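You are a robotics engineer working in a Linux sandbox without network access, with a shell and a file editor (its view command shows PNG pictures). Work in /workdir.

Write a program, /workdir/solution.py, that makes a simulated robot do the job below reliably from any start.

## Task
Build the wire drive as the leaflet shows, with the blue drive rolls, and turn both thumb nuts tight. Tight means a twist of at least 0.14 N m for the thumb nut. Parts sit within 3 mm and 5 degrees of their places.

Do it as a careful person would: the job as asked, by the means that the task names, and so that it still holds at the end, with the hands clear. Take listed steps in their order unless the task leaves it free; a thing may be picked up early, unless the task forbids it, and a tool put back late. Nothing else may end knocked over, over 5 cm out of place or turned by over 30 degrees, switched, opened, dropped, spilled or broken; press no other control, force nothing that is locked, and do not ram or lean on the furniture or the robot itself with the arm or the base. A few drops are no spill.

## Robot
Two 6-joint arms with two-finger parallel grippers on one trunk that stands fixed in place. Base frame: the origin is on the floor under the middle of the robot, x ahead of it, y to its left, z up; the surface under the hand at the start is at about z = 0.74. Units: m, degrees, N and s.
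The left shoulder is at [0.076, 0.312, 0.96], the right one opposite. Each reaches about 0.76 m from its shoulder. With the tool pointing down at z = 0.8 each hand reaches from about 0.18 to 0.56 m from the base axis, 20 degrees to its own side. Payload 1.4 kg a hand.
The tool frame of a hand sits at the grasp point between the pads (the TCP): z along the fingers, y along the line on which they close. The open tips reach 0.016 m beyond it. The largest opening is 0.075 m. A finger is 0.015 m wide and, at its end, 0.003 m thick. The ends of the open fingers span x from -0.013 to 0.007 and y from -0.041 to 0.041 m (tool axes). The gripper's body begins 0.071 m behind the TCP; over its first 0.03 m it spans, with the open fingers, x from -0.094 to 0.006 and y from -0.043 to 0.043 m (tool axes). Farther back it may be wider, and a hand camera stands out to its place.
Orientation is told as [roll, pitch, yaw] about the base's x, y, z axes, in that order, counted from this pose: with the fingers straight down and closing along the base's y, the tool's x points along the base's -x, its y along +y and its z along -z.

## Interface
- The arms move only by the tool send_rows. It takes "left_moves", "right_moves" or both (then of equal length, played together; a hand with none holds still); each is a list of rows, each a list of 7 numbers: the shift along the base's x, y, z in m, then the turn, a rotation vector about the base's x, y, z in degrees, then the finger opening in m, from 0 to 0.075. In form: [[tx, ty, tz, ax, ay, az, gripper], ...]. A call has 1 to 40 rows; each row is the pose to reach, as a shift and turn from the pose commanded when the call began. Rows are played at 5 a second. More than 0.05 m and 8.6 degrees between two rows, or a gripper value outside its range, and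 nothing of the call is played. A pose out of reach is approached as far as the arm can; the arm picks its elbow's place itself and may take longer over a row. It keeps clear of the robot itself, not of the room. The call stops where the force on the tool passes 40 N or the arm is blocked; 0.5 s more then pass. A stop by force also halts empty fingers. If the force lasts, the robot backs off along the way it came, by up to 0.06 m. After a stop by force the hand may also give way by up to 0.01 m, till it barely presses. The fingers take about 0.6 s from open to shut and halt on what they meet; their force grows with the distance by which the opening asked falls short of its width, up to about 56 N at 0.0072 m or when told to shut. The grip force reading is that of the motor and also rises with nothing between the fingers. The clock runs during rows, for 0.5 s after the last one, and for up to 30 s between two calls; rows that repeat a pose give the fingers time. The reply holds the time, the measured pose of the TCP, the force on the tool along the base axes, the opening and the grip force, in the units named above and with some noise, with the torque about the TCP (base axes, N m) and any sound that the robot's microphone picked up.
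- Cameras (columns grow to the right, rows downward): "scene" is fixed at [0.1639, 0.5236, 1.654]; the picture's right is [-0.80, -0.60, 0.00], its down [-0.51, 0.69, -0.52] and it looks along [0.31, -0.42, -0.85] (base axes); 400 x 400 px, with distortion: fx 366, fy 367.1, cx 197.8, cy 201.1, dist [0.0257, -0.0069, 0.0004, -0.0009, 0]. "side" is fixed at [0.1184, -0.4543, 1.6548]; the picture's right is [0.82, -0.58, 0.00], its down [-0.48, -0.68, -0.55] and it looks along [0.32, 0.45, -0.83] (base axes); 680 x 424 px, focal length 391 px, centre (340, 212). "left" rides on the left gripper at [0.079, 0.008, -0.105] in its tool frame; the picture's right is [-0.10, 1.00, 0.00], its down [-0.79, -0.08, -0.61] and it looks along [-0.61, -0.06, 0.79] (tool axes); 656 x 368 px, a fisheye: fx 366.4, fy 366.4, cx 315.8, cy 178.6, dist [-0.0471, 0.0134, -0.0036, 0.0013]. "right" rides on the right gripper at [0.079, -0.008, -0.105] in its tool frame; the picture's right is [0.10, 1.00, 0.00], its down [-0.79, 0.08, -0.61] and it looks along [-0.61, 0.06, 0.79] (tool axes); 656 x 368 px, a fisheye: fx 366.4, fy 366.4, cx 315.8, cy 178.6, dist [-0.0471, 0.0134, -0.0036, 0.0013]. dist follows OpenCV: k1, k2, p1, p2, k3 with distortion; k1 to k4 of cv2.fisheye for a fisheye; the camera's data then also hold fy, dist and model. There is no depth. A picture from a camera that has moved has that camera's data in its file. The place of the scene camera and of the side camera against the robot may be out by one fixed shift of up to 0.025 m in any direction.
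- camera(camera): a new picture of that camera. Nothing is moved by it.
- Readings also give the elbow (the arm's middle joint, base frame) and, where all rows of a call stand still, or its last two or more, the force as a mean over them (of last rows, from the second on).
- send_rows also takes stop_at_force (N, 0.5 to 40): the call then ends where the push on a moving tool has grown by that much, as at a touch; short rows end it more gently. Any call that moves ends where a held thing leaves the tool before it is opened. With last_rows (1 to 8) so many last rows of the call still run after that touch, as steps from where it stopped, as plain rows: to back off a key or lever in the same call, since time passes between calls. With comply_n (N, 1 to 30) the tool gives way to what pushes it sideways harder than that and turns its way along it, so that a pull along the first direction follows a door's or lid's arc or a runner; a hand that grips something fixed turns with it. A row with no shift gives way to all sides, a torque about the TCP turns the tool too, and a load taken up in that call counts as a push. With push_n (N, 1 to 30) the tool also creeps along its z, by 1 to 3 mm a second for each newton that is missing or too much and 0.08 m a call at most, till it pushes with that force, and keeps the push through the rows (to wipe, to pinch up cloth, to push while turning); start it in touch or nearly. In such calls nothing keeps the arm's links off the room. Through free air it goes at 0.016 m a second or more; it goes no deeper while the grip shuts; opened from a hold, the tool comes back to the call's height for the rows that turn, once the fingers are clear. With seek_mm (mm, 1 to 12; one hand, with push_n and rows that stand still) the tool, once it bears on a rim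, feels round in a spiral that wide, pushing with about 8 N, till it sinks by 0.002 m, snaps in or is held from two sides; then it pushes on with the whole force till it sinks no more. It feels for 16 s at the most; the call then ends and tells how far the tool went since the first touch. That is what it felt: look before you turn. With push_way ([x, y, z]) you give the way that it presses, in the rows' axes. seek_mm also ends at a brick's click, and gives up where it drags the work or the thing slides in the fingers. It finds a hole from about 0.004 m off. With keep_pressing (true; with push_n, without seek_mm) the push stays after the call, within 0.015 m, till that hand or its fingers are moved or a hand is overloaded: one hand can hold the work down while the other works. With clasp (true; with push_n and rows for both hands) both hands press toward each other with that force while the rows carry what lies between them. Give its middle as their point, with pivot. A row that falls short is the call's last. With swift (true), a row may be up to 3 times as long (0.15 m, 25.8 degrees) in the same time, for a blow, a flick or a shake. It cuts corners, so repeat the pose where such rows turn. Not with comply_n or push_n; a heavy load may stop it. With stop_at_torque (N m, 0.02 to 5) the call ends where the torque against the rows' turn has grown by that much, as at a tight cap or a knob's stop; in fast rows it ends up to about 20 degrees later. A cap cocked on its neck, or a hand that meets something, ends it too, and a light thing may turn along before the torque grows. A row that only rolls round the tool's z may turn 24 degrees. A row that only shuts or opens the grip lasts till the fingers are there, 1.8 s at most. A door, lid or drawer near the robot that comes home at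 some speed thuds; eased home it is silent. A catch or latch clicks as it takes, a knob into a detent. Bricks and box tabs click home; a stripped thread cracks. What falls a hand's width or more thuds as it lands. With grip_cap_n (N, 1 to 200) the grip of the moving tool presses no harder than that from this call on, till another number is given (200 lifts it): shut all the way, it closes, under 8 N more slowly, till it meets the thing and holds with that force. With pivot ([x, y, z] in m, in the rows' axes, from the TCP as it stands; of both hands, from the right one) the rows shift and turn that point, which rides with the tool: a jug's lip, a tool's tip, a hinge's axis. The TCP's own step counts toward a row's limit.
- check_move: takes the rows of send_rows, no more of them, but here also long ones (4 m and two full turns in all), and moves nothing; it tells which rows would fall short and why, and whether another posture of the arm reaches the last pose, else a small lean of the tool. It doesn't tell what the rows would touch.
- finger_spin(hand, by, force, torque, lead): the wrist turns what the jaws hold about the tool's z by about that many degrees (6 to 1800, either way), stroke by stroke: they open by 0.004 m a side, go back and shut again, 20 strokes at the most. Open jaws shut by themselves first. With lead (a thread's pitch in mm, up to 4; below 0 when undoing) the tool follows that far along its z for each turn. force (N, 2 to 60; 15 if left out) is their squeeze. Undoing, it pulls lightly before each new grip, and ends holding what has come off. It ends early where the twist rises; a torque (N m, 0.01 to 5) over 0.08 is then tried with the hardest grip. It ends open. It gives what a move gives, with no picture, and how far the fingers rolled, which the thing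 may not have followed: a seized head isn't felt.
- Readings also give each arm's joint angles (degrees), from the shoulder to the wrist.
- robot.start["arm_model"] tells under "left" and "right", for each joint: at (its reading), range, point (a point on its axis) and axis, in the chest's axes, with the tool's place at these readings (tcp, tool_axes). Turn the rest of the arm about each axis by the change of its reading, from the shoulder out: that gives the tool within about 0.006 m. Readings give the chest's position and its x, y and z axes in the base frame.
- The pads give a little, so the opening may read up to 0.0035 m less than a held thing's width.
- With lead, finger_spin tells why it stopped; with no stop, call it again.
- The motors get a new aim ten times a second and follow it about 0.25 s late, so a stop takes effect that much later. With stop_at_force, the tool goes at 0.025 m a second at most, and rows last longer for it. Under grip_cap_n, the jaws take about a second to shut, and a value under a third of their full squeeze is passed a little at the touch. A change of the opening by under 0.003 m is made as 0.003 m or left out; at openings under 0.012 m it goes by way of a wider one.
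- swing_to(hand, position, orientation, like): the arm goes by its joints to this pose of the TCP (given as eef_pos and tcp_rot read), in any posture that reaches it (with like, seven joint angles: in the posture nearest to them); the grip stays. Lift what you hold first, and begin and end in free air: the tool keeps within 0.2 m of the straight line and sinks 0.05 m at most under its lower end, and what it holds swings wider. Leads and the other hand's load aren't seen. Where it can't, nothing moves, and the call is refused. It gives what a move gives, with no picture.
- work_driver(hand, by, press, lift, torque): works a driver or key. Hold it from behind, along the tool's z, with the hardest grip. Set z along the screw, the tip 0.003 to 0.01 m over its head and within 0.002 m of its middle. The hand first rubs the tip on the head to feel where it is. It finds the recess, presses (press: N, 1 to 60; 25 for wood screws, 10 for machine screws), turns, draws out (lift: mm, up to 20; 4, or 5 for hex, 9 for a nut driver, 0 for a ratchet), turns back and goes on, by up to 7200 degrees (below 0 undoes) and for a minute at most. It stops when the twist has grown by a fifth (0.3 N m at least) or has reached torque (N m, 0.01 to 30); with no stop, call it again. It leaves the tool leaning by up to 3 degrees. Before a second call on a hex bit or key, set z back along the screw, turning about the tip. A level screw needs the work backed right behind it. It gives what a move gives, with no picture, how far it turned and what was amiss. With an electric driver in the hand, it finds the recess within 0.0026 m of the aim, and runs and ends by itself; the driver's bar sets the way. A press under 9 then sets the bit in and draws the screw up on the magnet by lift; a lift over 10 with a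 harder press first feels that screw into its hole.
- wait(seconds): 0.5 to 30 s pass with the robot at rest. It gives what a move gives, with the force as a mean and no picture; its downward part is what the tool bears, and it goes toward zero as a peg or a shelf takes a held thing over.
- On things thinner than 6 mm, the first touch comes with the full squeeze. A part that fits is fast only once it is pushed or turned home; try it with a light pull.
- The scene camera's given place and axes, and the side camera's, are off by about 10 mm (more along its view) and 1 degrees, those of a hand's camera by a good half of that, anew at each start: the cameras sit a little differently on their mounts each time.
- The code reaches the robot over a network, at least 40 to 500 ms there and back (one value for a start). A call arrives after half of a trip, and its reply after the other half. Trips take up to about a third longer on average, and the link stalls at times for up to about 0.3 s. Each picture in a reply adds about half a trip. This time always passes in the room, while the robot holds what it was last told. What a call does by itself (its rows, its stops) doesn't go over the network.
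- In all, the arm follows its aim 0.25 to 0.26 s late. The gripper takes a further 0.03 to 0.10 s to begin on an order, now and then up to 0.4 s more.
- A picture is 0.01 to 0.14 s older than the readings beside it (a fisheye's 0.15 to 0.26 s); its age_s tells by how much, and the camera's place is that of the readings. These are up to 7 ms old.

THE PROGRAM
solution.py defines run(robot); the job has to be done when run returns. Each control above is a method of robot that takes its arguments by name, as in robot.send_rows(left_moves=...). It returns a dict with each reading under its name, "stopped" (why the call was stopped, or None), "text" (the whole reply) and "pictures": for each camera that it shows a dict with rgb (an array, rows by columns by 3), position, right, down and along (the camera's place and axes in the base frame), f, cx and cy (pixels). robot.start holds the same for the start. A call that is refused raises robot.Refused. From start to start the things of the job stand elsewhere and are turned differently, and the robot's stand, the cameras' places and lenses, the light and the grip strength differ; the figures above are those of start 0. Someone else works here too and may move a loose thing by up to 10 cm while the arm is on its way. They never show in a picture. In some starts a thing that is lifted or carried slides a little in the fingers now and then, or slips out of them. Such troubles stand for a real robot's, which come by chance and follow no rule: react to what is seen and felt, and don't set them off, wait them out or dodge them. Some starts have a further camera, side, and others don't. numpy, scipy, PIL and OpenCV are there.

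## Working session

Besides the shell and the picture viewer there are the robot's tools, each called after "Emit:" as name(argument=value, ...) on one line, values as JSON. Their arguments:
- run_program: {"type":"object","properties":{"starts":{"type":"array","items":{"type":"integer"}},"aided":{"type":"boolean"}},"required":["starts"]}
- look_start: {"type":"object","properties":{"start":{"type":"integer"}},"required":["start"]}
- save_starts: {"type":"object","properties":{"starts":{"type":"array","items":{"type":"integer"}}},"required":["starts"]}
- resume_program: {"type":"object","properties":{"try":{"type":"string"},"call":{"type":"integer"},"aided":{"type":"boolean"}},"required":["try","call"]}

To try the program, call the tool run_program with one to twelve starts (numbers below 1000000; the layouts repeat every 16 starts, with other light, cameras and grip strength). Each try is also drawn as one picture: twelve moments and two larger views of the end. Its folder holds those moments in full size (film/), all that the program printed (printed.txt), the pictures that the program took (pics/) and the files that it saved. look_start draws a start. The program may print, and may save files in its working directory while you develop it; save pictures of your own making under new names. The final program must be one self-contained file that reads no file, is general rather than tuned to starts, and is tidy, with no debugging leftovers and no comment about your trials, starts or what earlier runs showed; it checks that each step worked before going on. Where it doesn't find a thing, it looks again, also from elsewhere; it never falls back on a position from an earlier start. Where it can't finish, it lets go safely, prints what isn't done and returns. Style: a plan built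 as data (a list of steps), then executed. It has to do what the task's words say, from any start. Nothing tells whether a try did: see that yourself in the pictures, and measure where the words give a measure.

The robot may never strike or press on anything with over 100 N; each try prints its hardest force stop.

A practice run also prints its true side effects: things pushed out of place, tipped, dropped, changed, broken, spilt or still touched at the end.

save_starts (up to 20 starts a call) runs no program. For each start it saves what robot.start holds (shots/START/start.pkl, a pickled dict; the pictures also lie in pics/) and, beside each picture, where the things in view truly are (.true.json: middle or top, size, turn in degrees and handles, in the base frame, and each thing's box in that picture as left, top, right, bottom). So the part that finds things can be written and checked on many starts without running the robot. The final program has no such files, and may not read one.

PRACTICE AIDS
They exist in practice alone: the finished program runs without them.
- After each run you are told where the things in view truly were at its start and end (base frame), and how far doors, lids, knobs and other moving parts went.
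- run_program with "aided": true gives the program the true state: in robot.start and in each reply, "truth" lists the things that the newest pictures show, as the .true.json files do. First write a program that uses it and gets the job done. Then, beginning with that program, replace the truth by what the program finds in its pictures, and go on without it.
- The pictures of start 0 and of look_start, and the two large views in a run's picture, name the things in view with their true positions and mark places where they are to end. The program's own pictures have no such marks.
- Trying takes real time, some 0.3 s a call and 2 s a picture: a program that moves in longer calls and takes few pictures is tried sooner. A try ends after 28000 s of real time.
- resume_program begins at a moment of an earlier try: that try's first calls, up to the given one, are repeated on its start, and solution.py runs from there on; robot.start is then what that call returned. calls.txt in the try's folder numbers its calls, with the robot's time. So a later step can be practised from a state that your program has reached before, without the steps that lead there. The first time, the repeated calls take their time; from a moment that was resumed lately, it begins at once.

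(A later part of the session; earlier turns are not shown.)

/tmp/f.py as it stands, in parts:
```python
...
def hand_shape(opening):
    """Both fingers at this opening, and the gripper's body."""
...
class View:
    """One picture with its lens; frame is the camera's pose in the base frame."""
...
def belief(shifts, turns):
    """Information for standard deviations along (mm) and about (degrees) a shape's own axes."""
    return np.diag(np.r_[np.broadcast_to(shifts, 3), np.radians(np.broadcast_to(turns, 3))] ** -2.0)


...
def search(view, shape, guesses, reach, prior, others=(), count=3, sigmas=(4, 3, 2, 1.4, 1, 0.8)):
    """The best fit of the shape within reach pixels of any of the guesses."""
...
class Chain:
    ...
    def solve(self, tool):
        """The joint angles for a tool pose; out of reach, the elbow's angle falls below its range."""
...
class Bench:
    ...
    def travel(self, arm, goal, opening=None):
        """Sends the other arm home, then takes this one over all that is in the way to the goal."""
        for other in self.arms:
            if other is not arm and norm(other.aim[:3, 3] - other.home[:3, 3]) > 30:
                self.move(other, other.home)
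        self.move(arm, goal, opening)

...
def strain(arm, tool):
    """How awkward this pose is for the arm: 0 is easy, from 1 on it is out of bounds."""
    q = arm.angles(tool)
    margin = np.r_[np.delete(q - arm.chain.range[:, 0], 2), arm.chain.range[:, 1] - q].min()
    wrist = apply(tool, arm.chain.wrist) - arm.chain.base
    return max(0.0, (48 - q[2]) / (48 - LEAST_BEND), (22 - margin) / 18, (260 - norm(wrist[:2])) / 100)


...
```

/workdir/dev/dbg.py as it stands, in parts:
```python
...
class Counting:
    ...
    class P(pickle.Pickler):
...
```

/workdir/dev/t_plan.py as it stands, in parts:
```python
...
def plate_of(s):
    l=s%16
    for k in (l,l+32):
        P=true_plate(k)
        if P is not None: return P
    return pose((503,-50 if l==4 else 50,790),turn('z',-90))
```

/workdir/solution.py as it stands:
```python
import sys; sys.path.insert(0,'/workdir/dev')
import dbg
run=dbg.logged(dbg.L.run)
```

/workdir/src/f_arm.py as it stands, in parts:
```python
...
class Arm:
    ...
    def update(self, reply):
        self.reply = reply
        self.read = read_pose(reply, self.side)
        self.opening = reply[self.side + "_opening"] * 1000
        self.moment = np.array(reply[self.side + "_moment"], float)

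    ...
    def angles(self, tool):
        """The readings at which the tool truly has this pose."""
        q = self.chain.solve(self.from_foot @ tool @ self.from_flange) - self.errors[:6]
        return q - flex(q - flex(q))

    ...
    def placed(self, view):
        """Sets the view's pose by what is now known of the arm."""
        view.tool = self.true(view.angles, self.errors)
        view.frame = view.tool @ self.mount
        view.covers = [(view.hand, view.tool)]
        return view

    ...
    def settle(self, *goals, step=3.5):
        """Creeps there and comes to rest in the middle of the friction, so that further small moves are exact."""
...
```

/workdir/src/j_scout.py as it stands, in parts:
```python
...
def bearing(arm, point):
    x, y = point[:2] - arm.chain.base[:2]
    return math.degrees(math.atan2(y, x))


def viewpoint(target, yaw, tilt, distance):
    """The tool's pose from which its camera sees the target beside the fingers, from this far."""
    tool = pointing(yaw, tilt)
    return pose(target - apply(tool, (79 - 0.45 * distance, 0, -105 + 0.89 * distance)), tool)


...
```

```bash
cd /workdir; cat dev/build.py dev/dbg.py dev/st.py dev/snap.py dev/lib.py; ls runs | tail -20; ls dev
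```

```text
"""python3 dev/build.py [dev|final|resume ...] writes solution.py"""
import glob,sys,re,ast
mode=sys.argv[1]
if mode=='dev':
    src="import sys; sys.path.insert(0,'/workdir/dev')\nimport dbg\nrun=dbg.logged(dbg.L.run)\n"
elif mode=='resume':
    src="import sys; sys.path.insert(0,'/workdir/dev')\nimport dbg\nrun=dbg.logged(lambda r: dbg.resume('/workdir/runs/%s/ck_%s.pkl',r,%s))\n"%tuple(sys.argv[2:5])
elif mode=='x':
    src="import sys; sys.path.insert(0,'/workdir/dev')\nimport dbg,%s\nrun=dbg.logged(%s.run)\n"%(sys.argv[2],sys.argv[2])
else:
    src=''.join(open(f).read() for f in sorted(glob.glob('/workdir/src/*.py')))
    src=''.join(l for l in src.splitlines(True) if not re.match(r'\s*LOG\(',l))
    assert 'LOG' not in src
    ast.parse(src)
open(sys.argv[2] if mode=='to' else '/workdir/solution.py','w').write(src)
from t_way import *
import lib as L, contextlib, traceback
N=[0];CALLS=[0];NOW=[0];T0=time.time();JOB=[None]
def fmt(x): return ('%.2f'%x) if isinstance(x,(float,np.floating)) else str(x)
def d6(a,b): return untwist(inv(a)@b)/DEGREES
def snap(view,items,tag):
    N[0]+=1;cv2.imwrite('s%03d_%s.jpg'%(CALLS[0],tag),draw(view,items,2))
TRUTH=[None];START=[int(os.getcwd().split('start')[-1]) if 'start' in os.getcwd() else 0];PT=[]
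def against_truth(J,v):
    if not TRUTH[0]: return ''
    if not PT: PT.append(plate_of(START[0]))
    k=J.load.kind;s=k.shape.skin;c=(s.min(0)+s.max(0))/2
    if k is TENSIONER: c=np.array([0,29.2,12])
    M=PT[0]@inv(J.plate);e=apply(M@v.tool@J.load.held,c)
    ts=[t for t in TRUTH[0] if NAMES.get(t['name']) is k and 'centre' in t]
    if not ts: return 'no truth'
    t=min(ts,key=lambda t:norm(np.array(t['centre'])*1000-e));d=e-np.array(t['centre'])*1000
    w=unit(e-apply(M,v.frame[:3,3]));side=unit(cross(np.array([0,0,1.]),w))
    return 'ERR los,side,up %s tilt %s'%(np.array([d@w,d@side,d@cross(w,side)]).round(1),t.get('tilt'))
def LOG(tag,*a):
    T='[%d %.0fs]'%(CALLS[0],NOW[0])
    if tag=='spot':
        v,f,th,reach=a;print(T,'spot',th.kind.name,reach,fmt(f.score),d6(th.place,f.place));snap(v,[(th.kind.shape,f.place)],'spot')
    elif tag=='sight':
        v,h,s,J=a;print(T,'sight',fmt(h.score),d6(v.tool@J.load.held,h.place),'slid',fmt(s.score),*(['SLID',d6(v.tool@J.load.held,s.place)] if s.score>max(1.3*h.score,0.3) else []),end=' ')
    elif tag=='plate':
        v,J=a;print('plate',d6(J.bench.plate,J.plate)[:3],against_truth(J,v));snap(v,[(J.load.kind.shape,v.tool@J.load.held)]+J.bench.assembly(J.plate),'sight')
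    elif tag=='inspect':
        v,f,st,J=a;print(T,'INSPECT',st.label,fmt(f.score),d6(J.plate@st.seat,f.place));snap(v,[(st.kind.shape,f.place)]+J.bench.assembly(J.plate,J.bench.fitted[st.label]),'check')
    elif tag=='way':
        l,w=a;print(T,'WAY',l,w.thing.place[:2,3].round(),w.arm.side,fmt(w.cost),'tilt',w.grip.tilt,'closing',w.grip.closing,w.grip.floor,'' if w.final else 'RELAY %s'%w.end[:2,3].round())
    elif tag=='stock':
        B=a[0].bench;print(T,'STOCK',len(a[0].views),'views; plate',B.plate[:3,3],fmt(heading(B.plate)),'leaflet',B.leaflet[:3,3],fmt(heading(B.leaflet)),'bare',len(B.bare),'lost',[t.kind.name for t in B.loose if t.lost],'res',np.array([untwist(s@inv(m.true(ang,m.errors))@B.plate)/DEGREES for m,ang,s,w in B.sights]).std(0))
    elif tag=='done':
        st,J=a;i=PLAN.index(st);print(T,'DONE',i,st.action,st.label,'real %.0f cpu %.0f'%(time.time()-T0,time.process_time()));save(J,i)
    else: print(T,tag,*map(fmt,a))
L.LOG=LOG
class Counting:
    def __init__(s,r): s._r=r
    def __getattr__(s,n):
        x=getattr(s._r,n)
        if n in('start','Refused'): return x
        def f(**k):
            CALLS[0]+=1;o=x(**k);NOW[0]=o.get('time_s',NOW[0]);TRUTH[0]=o.get('truth')
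            if o.get('stopped') or any(w in o['text'] for w in ('out of reach','ound','click','thud','crack')): print('   !!',CALLS[0],n,o.get('stopped'),[l for l in o['text'].split('\n') if not l.startswith(('left','right','chest','time','stopped'))])
            return o
        return f
def _named():
    d={n:o for n,o in vars(L).items() if isinstance(o,(Kind,Shape))}
    return d
def save(job,tag):
    ids={id(o):n for n,o in _named().items()}
    class P(pickle.Pickler):
        def persistent_id(s,o): return 'robot' if isinstance(o,Counting) else ids.get(id(o))
    for a in job.bench.arms: a.reply={k:v for k,v in a.reply.items() if k!='pictures'};a.lens._tensor=a.lens._maps=None
    with open('ck_%s.pkl'%tag,'wb') as f: P(f).dump((job,CALLS[0]))
def load(path,robot):
    nm=_named()
    class U(pickle.Unpickler):
        def persistent_load(s,n): return robot if n=='robot' else nm[n]
    job,CALLS[0]=U(open(path,'rb')).load();return job
def logged(f):
    def run(robot):
        with open('out.txt','w',buffering=1) as o, contextlib.redirect_stdout(o):
            try: f(Counting(robot))
            except Exception: traceback.print_exc(file=o)
    return run
def resume(path,robot,upto=99):
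    job=load(path,robot);k=int(path.split('ck_')[-1][:-4])
    try:
        for st in PLAN[k+1:upto]: job.carry_out(st);LOG('done',st,job)
    except Trouble as t: print('Stopped',t)
    job.withdraw()
def pics_of(run):
    """call number -> picture path without ending"""
    calls=[int(l.split()[0]) for l in open(f'/workdir/runs/{run}/calls.txt') if 'camera' in l]
    ps=sorted((p[:-4] for p in glob.glob(f'/workdir/runs/{run}/pics/*.png') if '/000_' not in p),key=lambda p:int(p.split('/')[-1].split('_')[0]))
    return dict(zip(calls[len(calls)-len(ps):],ps))
import re,glob,sys,collections,numpy as np
np.set_printoptions(precision=1,suppress=True,linewidth=200)
def vec(s): return np.array([float(x) for x in re.findall(r'-?\d+\.?\d*|inf',s)])
D=collections.defaultdict(list);G=collections.defaultdict(list);F=collections.defaultdict(list);E=collections.defaultdict(list)
for f in sorted(sum((glob.glob(f'/workdir/runs/{p}*/out.txt') for p in sys.argv[1:]),[])):
    s=f.split('start')[1].split('/')[0];cur=None;wait=False;tr=[];last=''
    for l in open(f):
        m=re.search(r'WAY (.*?) \[.*\] (left|right) .* tilt (-?\d+)',l)
        if m: lab=m[1];cur=[];D[lab].append((s,m[2][0],m[3],cur));first=True
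        if l[0]=='[': last=l.split(']')[0]
        elif not l.startswith('The wire'): tr.append(last+'] '+l.strip()[:130])
        if 'SLID' in l: tr.append(last+'] SLID '+lab+l.split('SLID')[1].split('plate')[0])
        if 'at grasp' in l and first: G[lab].append(vec(l.split('grasp')[1]));first=False
        if 'ERR' in l: err=vec(l.split('up')[1])[:3]
        if 'felt from' in l:
            fr=vec(l.split('from')[1])
            if 'err' in dir() and not cur: E[lab].append(err)
        if 'felt to' in l: v=vec(l.split('to')[1]);wait=True;F[lab].append(np.r_[fr[0]+3,fr[1]-v[0],fr[2]-v[1]-4])
        if '] height' in l and wait:
            wait=False;h=vec(l.split('height')[1])[0]
            cur.append('%s(%.0f,%.0f>%.0f,%.0f)'%('+' if h<(v[1]+3 if v[1]==7.8 else v[1]-3) else '-',fr[0],fr[1],v[2],v[3]))
    print('==',s,last);print(''.join('     '+t+'\n' for t in tr[:25]),end='')
for k,v in D.items():
    print(k,'grasp',np.mean(G[k],0),np.std(G[k],0),'from',np.mean(F[k],0),np.std(F[k],0),*(('err',np.mean(E[k],0),np.std(E[k],0)) if E[k] else ()));print('    ',' | '.join('%s%s%s %s'%(s,a,t,''.join(c).replace('-0','0')) for s,a,t,c in v if c))
import cv2,glob,sys,numpy as np
run,lo,hi=sys.argv[1],int(sys.argv[2]),int(sys.argv[3]);sc=float(sys.argv[4]) if len(sys.argv)>4 else 0.6
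fs=[f for f in sorted(glob.glob(f'/workdir/runs/{run}/s*.jpg')) if lo<=int(f.split('/')[-1][1:].split('_')[0])<=hi]
ims=[]
for f in fs:
    i=cv2.resize(cv2.imread(f),None,fx=sc,fy=sc,interpolation=cv2.INTER_AREA);cv2.putText(i,f.split('/')[-1],(4,16),0,0.55,(255,255,255),2);ims.append(i)
c=max(1,int(1950//ims[0].shape[1]))
while len(ims)%c: ims.append(np.zeros_like(ims[0]))
cv2.imwrite('/workdir/v/a.png',np.vstack([np.hstack(ims[i:i+c]) for i in range(0,len(ims),c)]));print(len(fs))
import glob,os,json,sys,pickle,time
_src=sorted(glob.glob('/workdir/src/*.py'))
for _f in _src: exec(compile(open(_f).read(),_f,'exec'))
np.set_printoptions(precision=2,suppress=True,linewidth=170)
def loadpic(path):
    p=json.load(open(path+'.json'));p['rgb']=cv2.imread(path+'.png')[:,:,::-1].copy();return p
def loadview(path): return View(loadpic(path))
def draw(view,items,scale=2,crop=None,flip=True,gain=1.0):
    im=cv2.resize(np.clip(view.rgb[:,:,::-1]*float(gain),0,255).astype('uint8'),None,fx=scale,fy=scale,interpolation=cv2.INTER_CUBIC)
    cols=[(0,255,255),(255,0,255),(255,255,0),(0,0,255),(0,255,0)];allp=[]
    for i,(s,T) in enumerate(items):
        _,px,_,_=outline(view,s,T,[x for j,x in enumerate(items) if j!=i]);allp.append(px)
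        for u,v in (px+0.5)*scale-0.5: 
            im[int(round(v)),int(round(u))]=cols[i%5]
            if scale>2: im[int(round(v)):int(round(v))+2,int(round(u)):int(round(u))+2]=cols[i%5]
    if crop:
        c=view.project(apply(items[0][1],items[0][0].centre))*scale;w,h=crop[0]*scale,crop[1]*scale
        im=cv2.getRectSubPix(im,(int(w),int(h)),(float(round(c[0]))+0.5,float(round(c[1]))+0.5))
    return im[::-1,::-1].copy() if flip and view.fisheye else im
def mont(path,ims,cols,labels=None):
    ims=[i.copy() for i in ims]
    if labels:
        for i,l in zip(ims,labels): cv2.putText(i,str(l),(3,13),0,0.45,(255,255,255),1)
    h=max(i.shape[0] for i in ims);w=max(i.shape[1] for i in ims)
    ims=[np.pad(i,((0,h-i.shape[0]),(0,w-i.shape[1]),(0,0))) for i in ims]
    while len(ims)%cols: ims.append(np.zeros_like(ims[0]))
    cv2.imwrite(path,np.vstack([np.hstack(ims[i:i+cols]) for i in range(0,len(ims),cols)]))
def calibrate(make,P,free,obs,sigmas=(1.5,1,1,0.8,0.8),prior=None,poseprior=None):
    """obs: list of [view,place,others]; each has its own 6-dof pose. Fits the free dimension parameters."""
    P=dict(P);P0=dict(P)
    for sigma in sigmas:
        cache={};n=len(free)
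        def shapes(v):
            a=getattr(v,'arg',())
            if a not in cache: cache[a]=make(P,*a),[make({**P,k:P[k]+1e-3},*a) for k in free]
            return cache[a]
        H=np.eye(n)/9.0;g=-np.array([P[k]-P0[k] for k in free])/9.0;keep=[]
        for k,w in (prior or {}).items(): i=free.index(k);H[i,i]+=w;g[i]-=w*(P[k]-P0[k])
        for o in obs:
            vs,T,others=o[:3];vs=vs if isinstance(vs,list) else [vs]
            A=np.zeros((6+n,6+n));b=np.zeros(6+n)
            for v in vs:
                S,Sd=shapes(v);pts,px,nr,sc=outline(v,S,T,others)
                if len(pts)<4: continue
                C=inv(v.frame)@T;eye=inv(C)[:3,3];allp,_=S.edges(eye)
                d={tuple(p):i for i,p in enumerate(allp)};idx=[d[tuple(p)] for p in pts]
                off,w=v.candidates(px,nr,math.ceil(2.5*sigma));w=w*np.exp(-off**2/2/sigma**2);tot=w.sum(1);miss=(w*off).sum(1)/(tot+1e-9)
                tr=tot/(tot+0.15)*np.minimum(sc*S.step,5)/(12*sigma**2);seen=apply(C,pts)
                sl=np.stack([((v.pixels(seen+0.01*C[:3,k])-px)*nr).sum(1) for k in range(3)],1)*100
                cols=[]
                for s in Sd:
                    e=s.edges(eye)[0]
                    cols.append(((e[idx]-pts)*sl).sum(1)*1e3 if len(e)==len(allp) else np.zeros(len(pts)))
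                J=np.hstack([sl,cross(pts,sl),np.array(cols).T]);A+=(J.T*tr)@J;b+=J.T@(tr*miss)
            A[:6,:6]+=belief(20,10) if poseprior is None else poseprior
            if len(o)>3: b[:6]-=poseprior@untwist(inv(o[3])@T)
            K=np.linalg.solve(A[:6,:6],np.c_[A[:6,6:],b[:6]]);H+=A[6:,6:]-A[6:,:6]@K[:,:n];g+=b[6:]-A[6:,:6]@K[:,n];keep.append(K)
        d=np.linalg.solve(H,g)
        for k,x in zip(free,d): P[k]+=x
        for o,K in zip(obs,keep): o[1]=o[1]@twist(K[:,n]-K[:,:n]@d)
    print(', '.join(f'{k}={P[k]:.2f}({s:.2f})' for k,s in zip(free,np.sqrt(np.diag(inv(H))))))
    return P
def rpy(e): return turn('z',e[2])@turn('y',e[1])@turn('x',e[0])@DOWN
def toolpose(o,n): return pose(np.array(o[n+'_eef_pos'])*1000,rpy(o[n+'_tcp_rot']))
def startpkl(s): return pickle.load(open(f'/workdir/shots/{s}/start.pkl','rb'))
def mount_old(pic,tool,opening=75.0):
    """true camera pose in the tool frame"""
    v=View(pic);v.frame=inv(tool)@v.given;S=hand_shape(opening);best=None
    for dz in (-14,-7,0,7,14):
        T=pose(v.frame[:3,2]*dz)
        for sc,a,b in best_slides(v,S,T,(),50,2):
            f=fit([v],S,pose(T[:3,3]+(v.rays(b)-v.rays(a))*110),belief(7,0.35),expected=np.eye(4),sigmas=(4,3,2,1.4,1,0.8))
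            if best is None or f.score>best.score: best=f
    return v.frame,inv(best.place)@v.frame,best.score
030_start57
030_start61
030_start72
031_start49
031_start54
031_start55
032_start61
033_start54
033_start61
034_start54
035_start54
036_start54
037_start54
038_start54
039_start100
039_start101
039_start102
039_start103
039_start104
039_start109
__pycache__
arm0.pkl
arm1.pkl
ba0.py
build.py
cal_32.pkl
cal_33.pkl
cal_34.pkl
cal_35.pkl
cal_36.pkl
cal_37.pkl
cal_38.pkl
cal_39.pkl
crop.py
data.py
dbg.py
det_32.pkl
det_43.pkl
ex.py
fing0.pkl
geo.py
kin.py
lib.py
m_arm.py
m_fing.py
m_parts.py
m_plate.py
mont.py
plate0.pkl
plate1.pkl
plates.pkl
r5.py
snap.py
st.py
t_c5.py
t_c6.py
t_c7.py
t_c8.py
t_c9.py
t_cal.py
t_cal2.py
t_cal3.py
t_cal4.py
t_col.py
t_det.py
t_leaf.py
t_loc.py
t_mount.py
t_p2.py
t_plan.py
t_s.py
t_way.py
x1.py
x2.py
x3.py
x4.py
x5.py
x6.py
```

View /workdir/start0/pics/000_side.png

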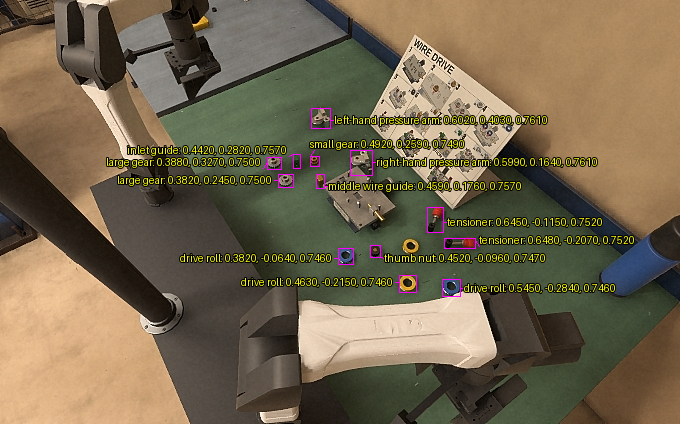

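```bash
cd /workdir; python3 dev/st.py 039 | head -90; cat dev/t_c6.py; cat dev/t_way.py dev/t_p2.py
```

```text
== 100 [505 1347s
     [108 290s] !! 109 send_rows stopped in row 11 (right hand): the held thing left the tool; the commanded pose is now the measured one ['heard:
     [108 290s] fit left blue roll: the right arm stopped short: stopped in row 11 (right hand): the held thing left the tool; the commanded pose 
     [209 580s] !! 212 send_rows stopped in row 5 (right hand): the torque grew by the amount asked; the commanded pose is now the measured one []
     [269 717s] !! 272 send_rows stopped in row 9 (right hand): the torque grew by the amount asked; the commanded pose is now the measured one []
     [296 799s] !! 299 send_rows stopped in row 14 (right hand): the torque grew by the amount asked; the commanded pose is now the measured one [
     [360 944s] SLID inlet guide [ 0.33 -0.11  2.02 -0.15 -4.72 -0.03] 
     [403 1062s] !! 404 send_rows stopped in row 6 (left hand): the held thing left the tool; the commanded pose is now the measured one []
     [403 1062s] fit right pressure arm: the left arm stopped short: stopped in row 6 (left hand): the held thing left the tool; the commanded pose
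== 101 [457 1181s
     [43 105s] fit small gear: something has been moved
     [208 552s] !! 211 send_rows stopped in row 5 (left hand): the torque grew by the amount asked; the commanded pose is now the measured one []
     [252 650s] !! 255 send_rows stopped in row 4 (left hand): the torque grew by the amount asked; the commanded pose is now the measured one []
     [291 772s] !! 294 send_rows stopped in row 5 (left hand): the torque grew by the amount asked; the commanded pose is now the measured one []
     [324 834s] SLID middle guide [-2.78  0.06  1.13  0.05 -0.96 -0.  ] 
== 102 [468 1278s
     [204 559s] !! 207 send_rows stopped in row 5 (left hand): the torque grew by the amount asked; the commanded pose is now the measured one []
     [283 778s] !! 286 send_rows stopped in row 6 (left hand): the torque grew by the amount asked; the commanded pose is now the measured one []
     [389 1049s] SLID right pressure arm [-1.34  0.29  0.68  0.34  1.7   0.15] 
     [446 1220s] fit right tensioner: something has been moved
== 103 [404 1008s
     [64 154s] !! 65 send_rows stopped in row 15 (left hand): the held thing left the tool; the commanded pose is now the measured one ['heard: t
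     [64 154s] fit left large gear: the left arm stopped short: stopped in row 15 (left hand): the held thing left the tool; the commanded pose i
     [195 502s] !! 198 send_rows stopped in row 4 (left hand): the torque grew by the amount asked; the commanded pose is now the measured one []
     [210 542s] !! 213 send_rows stopped in row 4 (left hand): the torque grew by the amount asked; the commanded pose is now the measured one []
     [289 742s] !! 292 send_rows stopped in row 5 (right hand): the torque grew by the amount asked; the commanded pose is now the measured one []
     [404 1008s] fit right pressure arm: no arm can bring the right pressure arm
     [404 1008s] fit right pressure arm: no arm can bring the right pressure arm
     [404 1008s] fit right pressure arm: no arm can bring the right pressure arm
     [404 1008s] fit right pressure arm: no arm can bring the right pressure arm
     [404 1008s] fit right pressure arm: no arm can bring the right pressure arm
     [404 1008s] fit right pressure arm: no arm can bring the right pressure arm
     [404 1008s] fit right pressure arm: no arm can bring the right pressure arm
     [404 1008s] fit right pressure arm: no arm can bring the right pressure arm
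     [404 1008s] fit right pressure arm: no arm can bring the right pressure arm
     [404 1008s] fit right pressure arm: no arm can bring the right pressure arm
     [404 1008s] Stopped: gave up after 10 tries
     [404 1008s] Not done: fit right pressure arm, fit left tensioner, fit right tensioner
== 104 [426 1074s
     [217 576s] !! 220 send_rows stopped in row 4 (right hand): the torque grew by the amount asked; the commanded pose is now the measured one []
     [292 771s] !! 295 send_rows stopped in row 5 (right hand): the torque grew by the amount asked; the commanded pose is now the measured one []
== 109 [162 379s
     [149 352s] !! 150 send_rows stopped in row 10 (right hand): the held thing left the tool; the commanded pose is now the measured one []
     [149 352s] fit right blue roll: the right arm stopped short: stopped in row 10 (right hand): the held thing left the tool; the commanded pose
     [162 379s] fit right blue roll: the blue drive roll needs another grip
     [162 379s] fit right blue roll: no arm can bring the right blue roll
     [162 379s] fit right blue roll: no arm can bring the right blue roll
     [162 379s] fit right blue roll: no arm can bring the right blue roll
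     [162 379s] fit right blue roll: no arm can bring the right blue roll
     [162 379s] fit right blue roll: no arm can bring the right blue roll
     [162 379s] fit right blue roll: no arm can bring the right blue roll
     [162 379s] fit right blue roll: no arm can bring the right blue roll
     [162 379s] fit right blue roll: no arm can bring the right blue roll
     [162 379s] Stopped: gave up after 10 tries
     [162 379s] Not done: fit right blue roll, start left thumb nut, tighten left thumb nut, start right thumb nut, tighten right thumb nut, fit m
small gear grasp [-1.3 -0.4 -1.2] [1.2 1.1 0.6] from [ 0.2  0.1 -0.3] [0.9 0.4 1.5] err [1.4 0.1 0.1] [0.4 0.3 0.3]
     100l24 +(-3,0>0,0) | 101l16 +(-5,0>1,0) | 102l16 +(-2,0>0,0) | 103l16 +(-3,0>0,-1) | 104r8 -(-2,0>0,0)-(-2,0>0,0)-(-2,0>0,0)-(-2,0>0,-1)-(-2,0>0,0)+(-3,0>0,1) | 109l16 +(-3,0>0,0)
left large gear grasp [-0.9  0.6 -1.1] [0.8 1.1 0.9] from [-0.   0.2 -1.9] [0.7 0.6 1.3] err [-0.7  0.2 -0.2] [0.8 0.4 0.4]
     100r16 +(-3,0>-2,0) | 101l16 +(-3,1>-2,0) | 102l16 +(-3,0>-1,0) | 103l16 +(-4,0>-1,0) | 104r8 +(-2,0>-2,-1) | 109l16 +(-3,1>-2,1)
right large gear grasp [-0.6  0.2 -0.5] [0.6 0.9 0.6] from [ 0.4 -0.1 -2.1] [0.5 0.3 1.4] err [-0.9  0.4 -0. ] [0.7 0.3 0.5]
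     100l32 +(-3,0>-3,-1) | 101l16 +(-3,0>-2,0) | 102l16 +(-3,0>-1,0) | 103l16 +(-2,0>-1,-1) | 104r24 +(-3,0>-4,-1) | 109l16 +(-2,0>-2,0)
left blue roll grasp [-0.8 -0.2 -1.1] [1.2 1.2 0.9] from [-0.2 -0.  -1.4] [0.8 0.5 1.2] err [ 1.7  0.1 -0. ] [0.6 0.3 0.4]
     100r16 +(-3,0>1,0) | 101r32 +(-5,0>0,-1) | 102l16 +(-3,1>0,-1) | 103l16 +(-3,0>1,0) | 104r8 +(-2,0>0,0) | 109l16 +(-3,0>0,-1)
right blue roll grasp [-0.5  0.7 -2.3] [2.  1.3 2.6] from [ 0.3  0.1 -1.5] [0.7 0.5 1.6] err [ 1.  -0.3  0.1] [0.2 0.1 0.3]
     100r16 +(-2,0>0,0) | 101r24 +(-2,0>0,0) | 102r24 -(-4,1>-3,-1)+(-1,1>-1,-1) | 103r16 +(-3,-1>0,0) | 104r-8 -(-3,0>0,1)+(-3,0>1,1)
left thumb nut grasp [-0.4 -0.6  0.7] [1.5 1.3 0.7] from [ 1.3 -0.5 -0.7] [1.3 0.5 2.1] err [-1.1 -0.2  0.4] [1.1 0.4 0.4]
     100r16 +(0,0>-1,0) | 101r32 +(-1,-1>-1,-1) | 102l24 +(-2,0>-1,-1) | 103r32 +(-2,-1>-1,0) | 104r0 +(-4,0>1,0)
right thumb nut grasp [ 0.2  0.3 -1. ] [1.6 0.8 1. ] from [-0.2  0.1 -0.9] [1.7 0.4 1.2] err [-1.   0.1  0.1] [0.4 0.4 0.3]
     100r24 +(-5,0>-1,0) | 101r32 +(-2,0>-2,0) | 102r24 +(-1,0>-1,-1) | 103r16 +(-5,1>0,0) | 104r-8 +(-3,0>1,0)
middle guide grasp [-1.4  1.1 -2.5] [1.5 0.8 1.7] from [ 1.1 -0.1 -0.2] [1.4 0.5 1.9] err [1.2 0.3 0.2] [0.8 0.3 0.5]
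     100r24 +(-2,0>0,-1) | 101l24 +(-3,-1>0,-1) | 102l24 +(-2,0>0,0) | 103l24 -(-1,0>-1,1)-(-2,-1>-1,1)-(-2,-1>0,1)-(-3,-2>-1,1)-(-2,-1>-2,0)+(2,0>0,-1) | 104r8 +(-3,0>-1,1)
inlet guide grasp [-0.3  0.1 -1.6] [0.8 1.5 1.5] from [-0.2  0.4  0.4] [0.5 0.6 1.7] err [-0.8 -0.  -0.2] [2.4 0.4 0.2]
     100l24 +(-4,1>-4,2)+(-4,1>0,1) | 101l32 +(-3,0>-2,2) | 102l16 -(-3,0>0,0)+(-3,1>-2,2) | 103l16 +(-3,0>0,0) | 104r16 +(-4,0>0,0)
left pressure arm grasp [-0.5  1.9 -0.8] [1.3 0.5 1.8] from [-0.3  0.1 -1.7] [0.7 0.3 1.4] err [ 0.9 -0.   0.5] [0.4 0.4 0.2]
     100l32 +(-4,0>-1,-1) | 101l24 +(-3,0>0,-1) | 102l32 +(-3,0>-1,-1) | 103l32 +(-3,0>0,-1) | 104r40 +(-4,0>-1,-2)
right pressure arm grasp [-0.7  0.4  0. ] [1.  1.8 1.5] from [ 0.6  0.1 -0.6] [1.3 0.4 1.4] err [ 0.9 -0.1  0.3] [0.6 0.5 0.1]
     100r24 -(-3,0>-3,-1)+(-2,1>-1,-1) | 101l32 +(-3,0>0,-3) | 102l40 -(-3,0>-5,0)-(-2,0>-3,0)-(0,1>-2,0)+(-2,-1>0,-1) | 104r24 +(-5,0>0,1)
left tensioner grasp [-1.7  0.  -2.7] [1.6 0.9 1.3] from [ 1.2  0.3 -0.4] [0.5 0.4 1.5] err [-1.2 -0.2  0.7] [0.6 0.4 0.5]
     100r32 +(-3,0>-2,0) | 101l24 +(-2,0>-2,-1) | 102l24 -(-1,1>-1,-1)+(-1,1>-1,-1) | 104r0 +(-2,1>-1,0)
right tensioner grasp [-0.2 -0.5 -0.5] [1.1 1.4 1.7] from [-0.9 -0.6 -0.8] [0.7 1.4 0.6] err [-1.6  0.   1. ] [1.  0.4 0.3]
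     100r24 +(-3,0>-2,1) | 101r24 +(-5,-3>-2,0) | 102r32 +(-4,0>-1,0) | 104r0 +(-3,1>-1,0)
import sys;sys.path.insert(0,'dev')
import dbg
from t_plan import *
run,side=sys.argv[1:3];s=int(run.split('start')[1])
J=dbg.load(f'runs/{run}/ck_0.pkl',None)
B=J.bench;a=B.arms[side=='right'];P=plate_of(s);out=[]
for f in sorted(glob.glob(f'runs/{run}/pics/*_{side}.json'),key=lambda f:int(f.split('/')[-1].split('_')[0]))[:int(sys.argv[3])]:
    v=loadview(f[:-5]);read=v.given@inv(a.lens.given)@dbg.L.read_pose(startpkl(s%16),side) if 0 else None
    if not out and 'G' not in globals():
        G=np.eye(4);g=a.lens.given
        # nominal mount from the first picture: lens.frame holds it
        G=a.lens.frame
    read=v.given@inv(G);q=a.chain.solve(read);v.tool=a.true(q,a.errors);v.frame=v.tool@a.mount
    r=search(v,PLATE,[B.plate],70,belief(10,3),count=4)
    r=fit([v],PLATE,r.place,belief(10,3))
    if r.score>0.33 and r.length>700:
        T=P@inv(r.place)@v.tool;d=a.chain.solve(T)-q
        out.append((q,T,r.information));print(f.split('/')[-1][:4],'%.2f %4.0f'%(r.score,r.length),q.round(),'tilt %3.0f'%(180-q[1:4].sum()),'dq',d.round(1),'pitch %.1f'%d[1:4].sum(),'dxyz',(T-read)[:3,3].round(1))
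pickle.dump(out,open(f'v/cal_{s}_{side}.pkl','wb'))
from t_plan import *
def leaflet_of(s):
    for k in (s%16,s%16+32):
        for f in glob.glob(f'/workdir/shots/{k}/pics/*.true.json'):
            for t in json.load(open(f))['things']:
                if t['name']=='leaflet':
                    T=pose(np.array(t['centre'])*1000,turn('z',t['yaw']))@shift(0,-96+7,0);T[2,3]=740;return T
def things_of(s):
    out={}
    for k in (s%16,s%16+32):
        for t in truth_of(k): out.setdefault(tuple(t.place[:2,3].round()),t)
    P=plate_of(s)
    for t in out.values():
        if t.kind in(BLUE_ROLL,YELLOW_ROLL): t.kind=YELLOW_ROLL if min(norm(apply(P,(x,y,-50))-t.place[:3,3]) for x,y in ((265,-40),(190,35)))<3 else BLUE_ROLL
    return list(out.values())
def bench_of(s):
    d=startpkl(s);B=Bench([Arm(None,n,d) for n in ('left','right')]);B.plate=plate_of(s);B.loose=things_of(s);B.leaflet=leaflet_of(s)
    B.bare=apply(B.plate,[(x,y,TABLE) for x in range(-280,281,40) for y in range(-160,161,40)]);return B
if __name__=='__main__':
  for s in map(int,sys.argv[1:]):
    B=bench_of(s);t0=time.time();out=[]
    for st in PLAN:
        if st.action=='tighten': continue
        k=st.kind;o=''
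        for relay in (True,False):
            w=best_way(B,[t for t in B.loose if t.kind is k],B.plate@st.seat@turn('z',st.swing),relay)
            if w is None: o+='NONE';break
            o+='%s%d:%.0f>%.0f(%.1f) '%(w.arm.side[0],w.grip.tilt,w.arm.angles(w.thing.place@w.grip.tool)[2],w.arm.angles(w.end@w.grip.tool)[2],w.cost)
            if w.final: B.loose.remove(w.thing);break
            w.thing.place=w.end
        B.fitted[st.label]=Thing(k,st.seat);out.append(''.join(x[0] for x in st.label.split()).upper()+' '+o)
    print(s,'%.0fs'%(time.time()-t0),'| '.join(out))
from dbg import *
run,k=sys.argv[1],int(sys.argv[2]);J=load(f'/workdir/runs/{run}/ck_{k}.pkl',None);B=J.bench;st=PLAN[k+1]
for t in B.loose: print(t.kind.name,t.place[:3,3].round(),round(heading(t.place)),t.lost)
print('leaflet',B.leaflet[:3,3],heading(B.leaflet),'bare',len(B.bare))
for t in B.loose:
  if t.kind is st.kind:
    takes,puts=holds(B,t,t.place,PICKING_GAP),holds(B,t,B.plate@st.seat@turn('z',st.swing),PLACING_GAP)
    for n,o in(('takes',takes),('puts',puts)): print(n,len(o),[(round(c,1),a.side[0],g.tilt,g.closing,g.floor) for c,a,g in o[:14]])
    for a in B.arms:
        r=[(round(strain(a,t.place@g.tool),2),g.tilt,g.closing,g.floor,round(B.room(apply(t.place@g.tool,hand_cloud(round(g.width+14))),t),1),a.angles(t.place@g.tool).round()) for g in grips_of(t.kind)]
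        for x in sorted(r,key=lambda x:x[0])[:6]: print(a.side,x)
```

```bash
cd /workdir; head -50 runs/039_start109/out.txt | cut -c1-250; head -40 runs/039_start109/calls.txt | cut -c1-160; python3 dev/t_c6.py 039_start109 right 20
```

```text
[3 8s] first 0.11 [458.29 832.5  747.45] 3.25 19.36
[5 12s] first 0.26 [251.69 752.38 826.14] -1.80 10.70
[7 17s] first 0.49 [494.19  39.83 792.07] -93.09 0.51
[9 21s] calibrate left 0.56 [-4.91  3.49 -0.31 -0.56  0.1   0.21]
[11 25s] calibrate left 0.52 [-2.39  1.77  0.04  0.03  0.09  0.23]
[13 28s] calibrate left 0.56 [-0.01  0.61  0.58  0.11  0.04  0.24]
[15 32s] calibrate left 0.54 [-0.44  1.13  2.28  0.51 -0.01 -0.08]
[17 35s] calibrate left 0.54 [-2.92  1.45 -0.11  0.02 -0.07  0.29]
[28 57s] calibrate right 0.57 [ 23.33  -1.25 -12.    -3.97  -1.95  -4.23]
[30 61s] calibrate right 0.24 [ 13.55 -23.6  -22.19  -1.76  -4.7    2.  ]
[32 65s] calibrate right 0.58 [-16.83  21.9   32.15   2.9    2.7    0.07]
[34 68s] calibrate right 0.59 [ 23.26 -13.73 -19.3   -1.59  -3.79  -0.34]
[36 71s] calibrate right 0.59 [11.57 -1.78 -7.93  1.51 -4.45 -0.82]
[44 87s] found blue drive roll 0.72 [389.76 -91.56 740.79] 0.11
[44 87s] found thumb nut 0.67 [ 330.5  -254.57  739.67] 0.36
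[44 87s] found yellow drive roll 0.63 [ 457.74 -224.84  739.42] 0.28
[44 87s] found middle guide 0.58 [409.69 131.63 734.66] -81.91
[44 87s] found large gear 0.55 [391.17 249.59 732.88] -2.47
[44 87s] found left pressure arm 0.55 [622.03 360.85 738.25] -56.38
[44 87s] found right pressure arm 0.52 [635.75 242.6  737.05] -118.63
[44 87s] found blue drive roll 0.51 [ 529.65 -306.85  737.42] -0.00
[44 87s] found inlet guide 0.50 [476.38 294.09 738.59] -85.66
[44 87s] found large gear 0.48 [487.56 396.17 738.38] -6.33
[44 87s] found tensioner 0.40 [ 719.69 -232.56  742.29] -101.71
[44 87s] STOCK 21 views; plate [500.46  40.23 789.73] -91.03 leaflet [765.97  25.25 739.33] -87.74 bare 163 lost ['small gear', 'yellow drive roll', 'thumb nut', 'tensioner'] res [5.25 6.18 5.95 0.65 0.95 0.68]
[50 112s] found yellow drive roll 0.58 [ 523.1  -148.96  737.  ] 0.13
[50 112s] found small gear 0.54 [344.59  91.08 739.8 ] 3.97
[50 112s] found tensioner 0.42 [529.35 -81.54 738.24] -83.49
[60 132s] found thumb nut 0.53 [ 600.47 -151.18  739.6 ] -0.18
[60 132s] WAY small gear [345.  91.] left 0.23 tilt 16 closing 315 9.8 
[63 144s] confirm small gear 1.00 0.82 [0. 0.]
[63 144s] spot small gear 30 0.60 [ 0.59  0.73 -0.87  0.33 -0.02  4.83]
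[64 148s] settled left [ 0.02  0.16  0.09  0.02 -0.04  0.15] [ 0.   -0.2  -0.12  0.    0.    0.  ] 119.83
[65 148s] spot small gear 16 0.54 [ 0.66  0.83 -0.13 -0.06 -0.06  0.21]
[65 148s] at grasp [-1.82 -0.61 -0.9 ]
[66 150s] closed 16.60 18
[68 154s] sight 0.52 [ 0.27 -0.32 -0.4  -0.25 -0.19  0.21] slid 0.55 plate [-1.9   0.92 -1.08] ERR los,side,up [ 1.6 -0.1  0.3] tilt 1
[69 158s] settled left [-0.03  0.2   0.11 -0.13  0.09  0.11] [ 0.01 -0.14 -0.09  0.01 -0.01  0.05] 70.84
[70 158s] sight 0.49 [-0.14  0.21  0.18  0.07  0.04 -0.19] slid 0.52 plate [-0.83  0.88 -0.82] ERR los,side,up [ 0.8 -0.4  0.1] tilt 0
[71 161s] settled left [ 0.02 -0.23  0.11 -0.03 -0.12 -0.12] [-0.   -0.07 -0.05 -0.04  0.01  0.09] 72.53
[71 161s] felt from [-3.07  0.46 17.15]
[72 170s] felt to 0.00 14.50 [ 0.   -0.13  8.8 ]
[73 170s] sight 0.46 [ 0.06 -0.1  -0.08 -0.04 -0.    0.48] slid 0.50 plate [-0.61  0.06 -0.92] ERR los,side,up [ 1.8  0.5 -0. ] tilt 0
[73 170s] height 9.30 [ 0.86 -0.01  8.78]
[74 174s] lower [-0.   -0.84  0.2  -0.34 -0.03  0.19]
[75 174s] sight 0.36 [ 0.04 -0.01  0.03 -0.08 -0.04  0.06] slid 0.41 plate [ 0.1  -0.27 -0.76] ERR los,side,up [1.6 0.4 0.2] tilt 0
[75 174s] height 0.60 [ 0.86 -0.02  0.09]
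[79 178s] INSPECT small gear 0.45 [ -0.16   0.3   -0.63  -0.27  -0.55 125.04]
[79 178s] DONE 0 fit small gear real 256 cpu 30
[79 178s] WAY left large gear [391. 250.] left 0.32 tilt 16 closing 0 10.2 
1 5.0 s send_rows
2 8.2 s send_rows
3 8.2 s camera
4 11.7 s send_rows
5 11.8 s camera
6 17.2 s send_rows
7 17.2 s camera
8 21.1 s send_rows
9 21.1 s camera
10 24.7 s send_rows
11 24.8 s camera
12 28.3 s send_rows
13 28.3 s camera
14 32.0 s send_rows
15 32.0 s camera
16 35.1 s send_rows
17 35.2 s camera
18 40.4 s send_rows
19 40.4 s camera
20 43.0 s send_rows
21 43.1 s camera
22 45.7 s send_rows
23 45.8 s camera
24 49.8 s send_rows
25 49.8 s camera
26 52.9 s send_rows
27 56.9 s send_rows
28 57.0 s camera
29 60.8 s send_rows
30 60.9 s camera
31 64.6 s send_rows
32 64.7 s camera
33 68.1 s send_rows
34 68.1 s camera
35 71.4 s send_rows
36 71.4 s camera
37 76.9 s send_rows
38 77.0 s camera
39 80.6 s send_rows
40 80.6 s camera
000_ 0.37 1550 [31. 15. 85. 81. 90. 30.] tilt  -1 dq [ 2.1 -2.9  2.6 -3.8  0.2 -2.1] pitch -4.1 dxyz [-2.4  8.9  1.7]
035_ 0.57 2041 [38. 32. 76. 51. 90.  0.] tilt  21 dq [ 1.6 -3.3  4.5 -5.2  0.6 -2.9] pitch -3.9 dxyz [-3.   8.4  5.7]
040_ 0.51 1983 [ 37.  16. 117.  15.  89.   2.] tilt  32 dq [ 2.  -3.2  6.8 -3.6  1.2 -2.7] pitch 0.1 dxyz [-23.1  -7.8 -10.4]
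043_ 0.59 1998 [ 56.  35.  80.  44. 122.  60.] tilt  21 dq [ 2.2 -1.9  2.6 -3.1  0.4 -1.8] pitch -2.4 dxyz [-12.6  10.8   5. ]
045_ 0.58 2128 [ 53.  60.  28.  85. 116.  75.] tilt   8 dq [ 2.2 -6.2 10.9 -8.4  0.1 -2. ] pitch -3.8 dxyz [-12.9  15.4   6.1]
048_ 0.59 1061 [ 13.   4. 109.  69.  90.  71.] tilt  -2 dq [ 1.4 -3.8  2.7 -3.2  0.1 -2.9] pitch -4.3 dxyz [-3.4  4.7  4.4]
050_ 0.59 1708 [11. 40. 52. 81. 89.  1.] tilt   7 dq [ 1.2 -6.2  9.3 -7.7  0.5 -3.2] pitch -4.5 dxyz [-2.   4.6  2.8]
064_ 0.55 1898 [22. 39. 52. 81. 89.  1.] tilt   7 dq [ 1.4 -5.9  9.3 -8.   0.5 -2.7] pitch -4.6 dxyz [-2.1  6.3  1. ]
077_ 0.58 1696 [10. 40. 51. 81. 89.  1.] tilt   8 dq [ 1.  -6.2  9.2 -7.6  0.5 -3.2] pitch -4.5 dxyz [-1.5  3.1  3.5]
183_ 0.53 1103 [ 13.   5. 108.  69.  89.  71.] tilt  -2 dq [ 1.1 -3.8  2.6 -3.  -0.1 -3.1] pitch -4.2 dxyz [-3.1  3.9  5. ]
```

```bash
cd /workdir; cat dev/t_plan.py; cat > dev/x7.py <<'EOF'
from dbg import *
import dbg
def run(robot):
    J=L.Job(robot);B=J.bench;B.plate=P=plate_of(dbg.START[0]);arm=B.arms[1];centre=P[:3,3]
    tools = [L.viewpoint(centre, L.bearing(arm, centre) + yaw, tilt, distance)
             for yaw in range(-75, 76, 15) for tilt in (0, 10, 20, 30, 38) for distance in (230, 260, 300)]
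    options = [(tool, arm.angles(tool)) for tool in tools if strain(arm, tool) < 0.67 and tool[2, 3] > centre[2] + 85]
    chosen = sorted(options, key=lambda o: strain(arm, o[0]) + abs(o[1][5]) / 100 - o[0][2, 3] / 200)[:1]
    while 0 < len(chosen) < 5:
        chosen.append(max(options, key=lambda o: min(norm((o[1] - q) * (2, 2, 1, 1, 1, 0.5)) for _, q in chosen)))
    def probe(tag):
        before=arm.read
        r=robot.camera(camera='right');arm.update(r)
        v=View(r['pictures']['right']);v.arm,v.angles,v.hand=arm,arm.chain.solve(arm.read),hand_shape(round(arm.opening));arm.placed(v)
        f=search(v,PLATE,[P],110,belief(10,3),count=5);f=fit([v],PLATE,f.place,belief(10,3))
        T=P@inv(f.place)@v.tool;d=arm.chain.solve(T)-v.angles
        print(tag,'t %.2f age %.2f'%(r['time_s'],r['pictures']['right'].get('age_s',-1)),'%.2f'%f.score,v.angles.round(1),'moved',norm((before-arm.read)[:3,3]).round(2),'cmd-read',(arm.chain.solve(arm.command)-v.angles).round(2),'tilt %3.0f'%(180-v.angles[1:4].sum()),'pitch %.1f'%d[1:4].sum(),'dxyz',(T-arm.read)[:3,3].round(1))
    for tool, _ in chosen[:1] + sorted(chosen[1:], key=lambda o: o[1][5]):
        B.travel(arm,tool,opening=75)
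        probe('go    ')
        arm.update(robot.wait(seconds=2));probe('wait  ')
        arm.settle(tool);probe('settle')
        print()
EOF
python3 dev/build.py x x7
```

```text
from lib import *
class R: pass
NAMES={'small gear':SMALL_GEAR,'large gear':LARGE_GEAR,'thumb nut':NUT,'middle wire guide':MIDDLE_GUIDE,'inlet guide':INLET_GUIDE,'left-hand pressure arm':LEFT_ARM,'right-hand pressure arm':RIGHT_ARM,'tensioner':TENSIONER,'drive roll':BLUE_ROLL}
def truth_things(lst):
    out={}
    for t in lst:
        if t['name'] not in NAMES: continue
        k=NAMES[t['name']];s=k.shape.skin;c=(s.min(0)+s.max(0))/2
        if k is TENSIONER: c=np.array([0,29.2,12])
        T=pose(np.array(t['centre'])*1000,turn('z',t['yaw']))@shift(-c[0],-c[1],0);T[2,3]=t['foot_top_z'][0]*1000
        out[(t['name'],tuple(t['centre']))]=Thing(k,T)
    return list(out.values())
def truth_of(s):
    L=truth_of0(s);R=[t for t in L if t.kind is BLUE_ROLL]
    for a in R:
        for b in R:
            if a is not b and abs(norm(a.place[:3,3]-b.place[:3,3])-106.07)<1.5 and abs(heading(a.place)-heading(b.place))<0.1: a.kind=YELLOW_ROLL
    for a in R:
        if a.kind is BLUE_ROLL and abs(wrap(heading(a.place),45))<0.01: a.kind=YELLOW_ROLL
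    return L
def truth_of0(s):
    return truth_things(sum((json.load(open(f))['things'] for f in glob.glob(f'/workdir/shots/{s}/pics/*.true.json')),[]))
SEATS=[(SMALL_GEAR,shift(*SMALL_PIN,0))]+[(k,shift(*p,z)) for k,z in ((LARGE_GEAR,0),(BLUE_ROLL,8.3),(NUT,20.3)) for p in STUDS]+[(MIDDLE_GUIDE,shift(0,0,-6.5)),(INLET_GUIDE,shift(*INLET_POCKET,-6.5)),(LEFT_ARM,shift(*ARM_PINS[0],0)),(RIGHT_ARM,shift(*ARM_PINS[1],0))]+[(TENSIONER,shift(*p,0)) for p in SIDE_PINS]
if __name__=='__main__':
    P=pickle.load(open('dev/plates.pkl','rb'))
    for s in map(int,sys.argv[1:]):
        d=startpkl(s);B=Bench([Arm(None,n,d) for n in ('left','right')]);B.plate=upright(P[s]);B.plate[2,3]=790;B.loose=truth_of(s)
        print('---',s,B.plate[:3,3],heading(B.plate))
        for k,seat in SEATS:
            t0=time.time();best=None
            for th in B.loose:
                if th.kind is k:
                    w=B.carries(th,B.plate@seat)
                    if w and (best is None or w[0][0]<best[0][0]): best=(w[0],th,len(w))
            if best:
                (c,a,g,wd,goal),th,n=best;print(k.name,th.place[:2,3],a.side,round(c,2),n,'tilt',round(180-lean(g)),wd,a.angles(th.place@g).round(),a.angles(goal@g).round(),round(time.time()-t0,1));B.loose.remove(th)
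            else: print(k.name,'NONE',[t.place[:2,3] for t in B.loose if t.kind is k])
            B.fitted.append(Thing(k,seat))
def true_plate(s):
    Y=[t for t in truth_of(s) if t.kind is YELLOW_ROLL]
    if len(Y)<2: return None
    for a,b in (Y,Y[::-1]):
        P=a.place@shift(-265,40,0)
        if norm(apply(P,(190,35,0))[:2]-b.place[:2,3])<2: P[2,3]=a.place[2,3]+50;return P
def plate_of(s):
    l=s%16
    for k in (l,l+32):
        P=true_plate(k)
        if P is not None: return P
    return pose((503,-50 if l==4 else 50,790),turn('z',-90))
```

Emit:
run_program(starts=[109])

```text
start 109: the program ran to its end; ended at 7 s after 3 calls; force stops 0; side effects: none; picture: runs/040_start109/film.png
truly, at the start (base frame, m): small gear middle [0.348, 0.1, 0.749], turned -65.0 degrees; large gear middle [0.392, 0.266, 0.75], turned -116.0 degrees; drive roll middle [0.393, -0.082, 0.746], turned -59.0 degrees; left-hand pressure arm middle [0.59, 0.384, 0.761], turned -55.0 degrees; tensioner middle [0.573, -0.065, 0.752], turned -81.0 degrees; large gear middle [0.485, 0.405, 0.75], turned -87.0 degrees; drive roll middle [0.549, -0.303, 0.746], turned -101.0 degrees; right-hand pressure arm middle [0.606, 0.237, 0.761], turned -119.0 degrees; tensioner middle [0.754, -0.217, 0.752], turned -99.0 degrees; middle wire guide middle [0.416, 0.145, 0.757], turned -77.0 degrees; inlet guide middle [0.478, 0.304, 0.757], turned -83.0 degrees; thumb nut middle [0.621, -0.138, 0.747], turned -77.0 degrees; thumb nut middle [0.338, -0.249, 0.747], turned -77.0 degrees; drive roll middle [0.463, -0.215, 0.746], turned -90.0 degrees; drive roll middle [0.538, -0.14, 0.746], turned -90.0 degrees
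truly, at the end (base frame, m): small gear middle [0.348, 0.1, 0.749], turned -65.0 degrees; large gear middle [0.392, 0.266, 0.75], turned -116.0 degrees; drive roll middle [0.393, -0.082, 0.746], turned -59.0 degrees; left-hand pressure arm middle [0.59, 0.384, 0.761], turned -55.0 degrees; tensioner middle [0.573, -0.065, 0.752], turned -81.0 degrees; large gear middle [0.485, 0.405, 0.75], turned -87.0 degrees; drive roll middle [0.549, -0.303, 0.746], turned -101.0 degrees; right-hand pressure arm middle [0.606, 0.237, 0.761], turned -119.0 degrees; tensioner middle [0.754, -0.217, 0.752], turned -99.0 degrees; middle wire guide middle [0.416, 0.145, 0.757], turned -77.0 degrees; inlet guide middle [0.478, 0.304, 0.757], turned -83.0 degrees; thumb nut middle [0.621, -0.138, 0.747], turned -77.0 degrees; thumb nut middle [0.338, -0.249, 0.747], turned -77.0 degrees; drive roll middle [0.538, -0.14, 0.746], turned -90.0 degrees; drive roll middle [0.463, -0.215, 0.746], turned -90.0 degrees
```

```bash
cd /workdir; grep -v settled runs/040_start109/out.txt
```

```text
Traceback (most recent call last):
  File "/workdir/dev/dbg.py", line 65, in run
    try: f(Counting(robot))
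         ~^^^^^^^^^^^^^^^^^
  File "/workdir/dev/x7.py", line 20, in run
    probe('go    ')
    ~~~~~^^^^^^^^^^
  File "/workdir/dev/x7.py", line 13, in probe
    r=robot.camera(camera='right');arm.update(r)
                                   ~~~~~~~~~~^^^
  File "/workdir/src/f_arm.py", line 71, in update
    self.read = read_pose(reply, self.side)
                ~~~~~~~~~^^^^^^^^^^^^^^^^^^
  File "/workdir/src/f_arm.py", line 22, in read_pose
    roll, pitch, yaw = reply[side + "_tcp_rot"]
                       ~~~~~^^^^^^^^^^^^^^^^^^^
KeyError: 'right_tcp_rot'
```

```bash
cd /workdir; python3 - <<'EOF'
s=open('dev/x7.py').read()
s=s.replace("r=robot.camera(camera='right');arm.update(r)","r=robot.camera(camera='right');arm.read=View(r['pictures']['right']).given@inv(arm.lens.frame)")
s=s.replace("r['time_s']","r.get('time_s',0)")
open('dev/x7.py','w').write(s)
EOF
```

```text
(no output)
```

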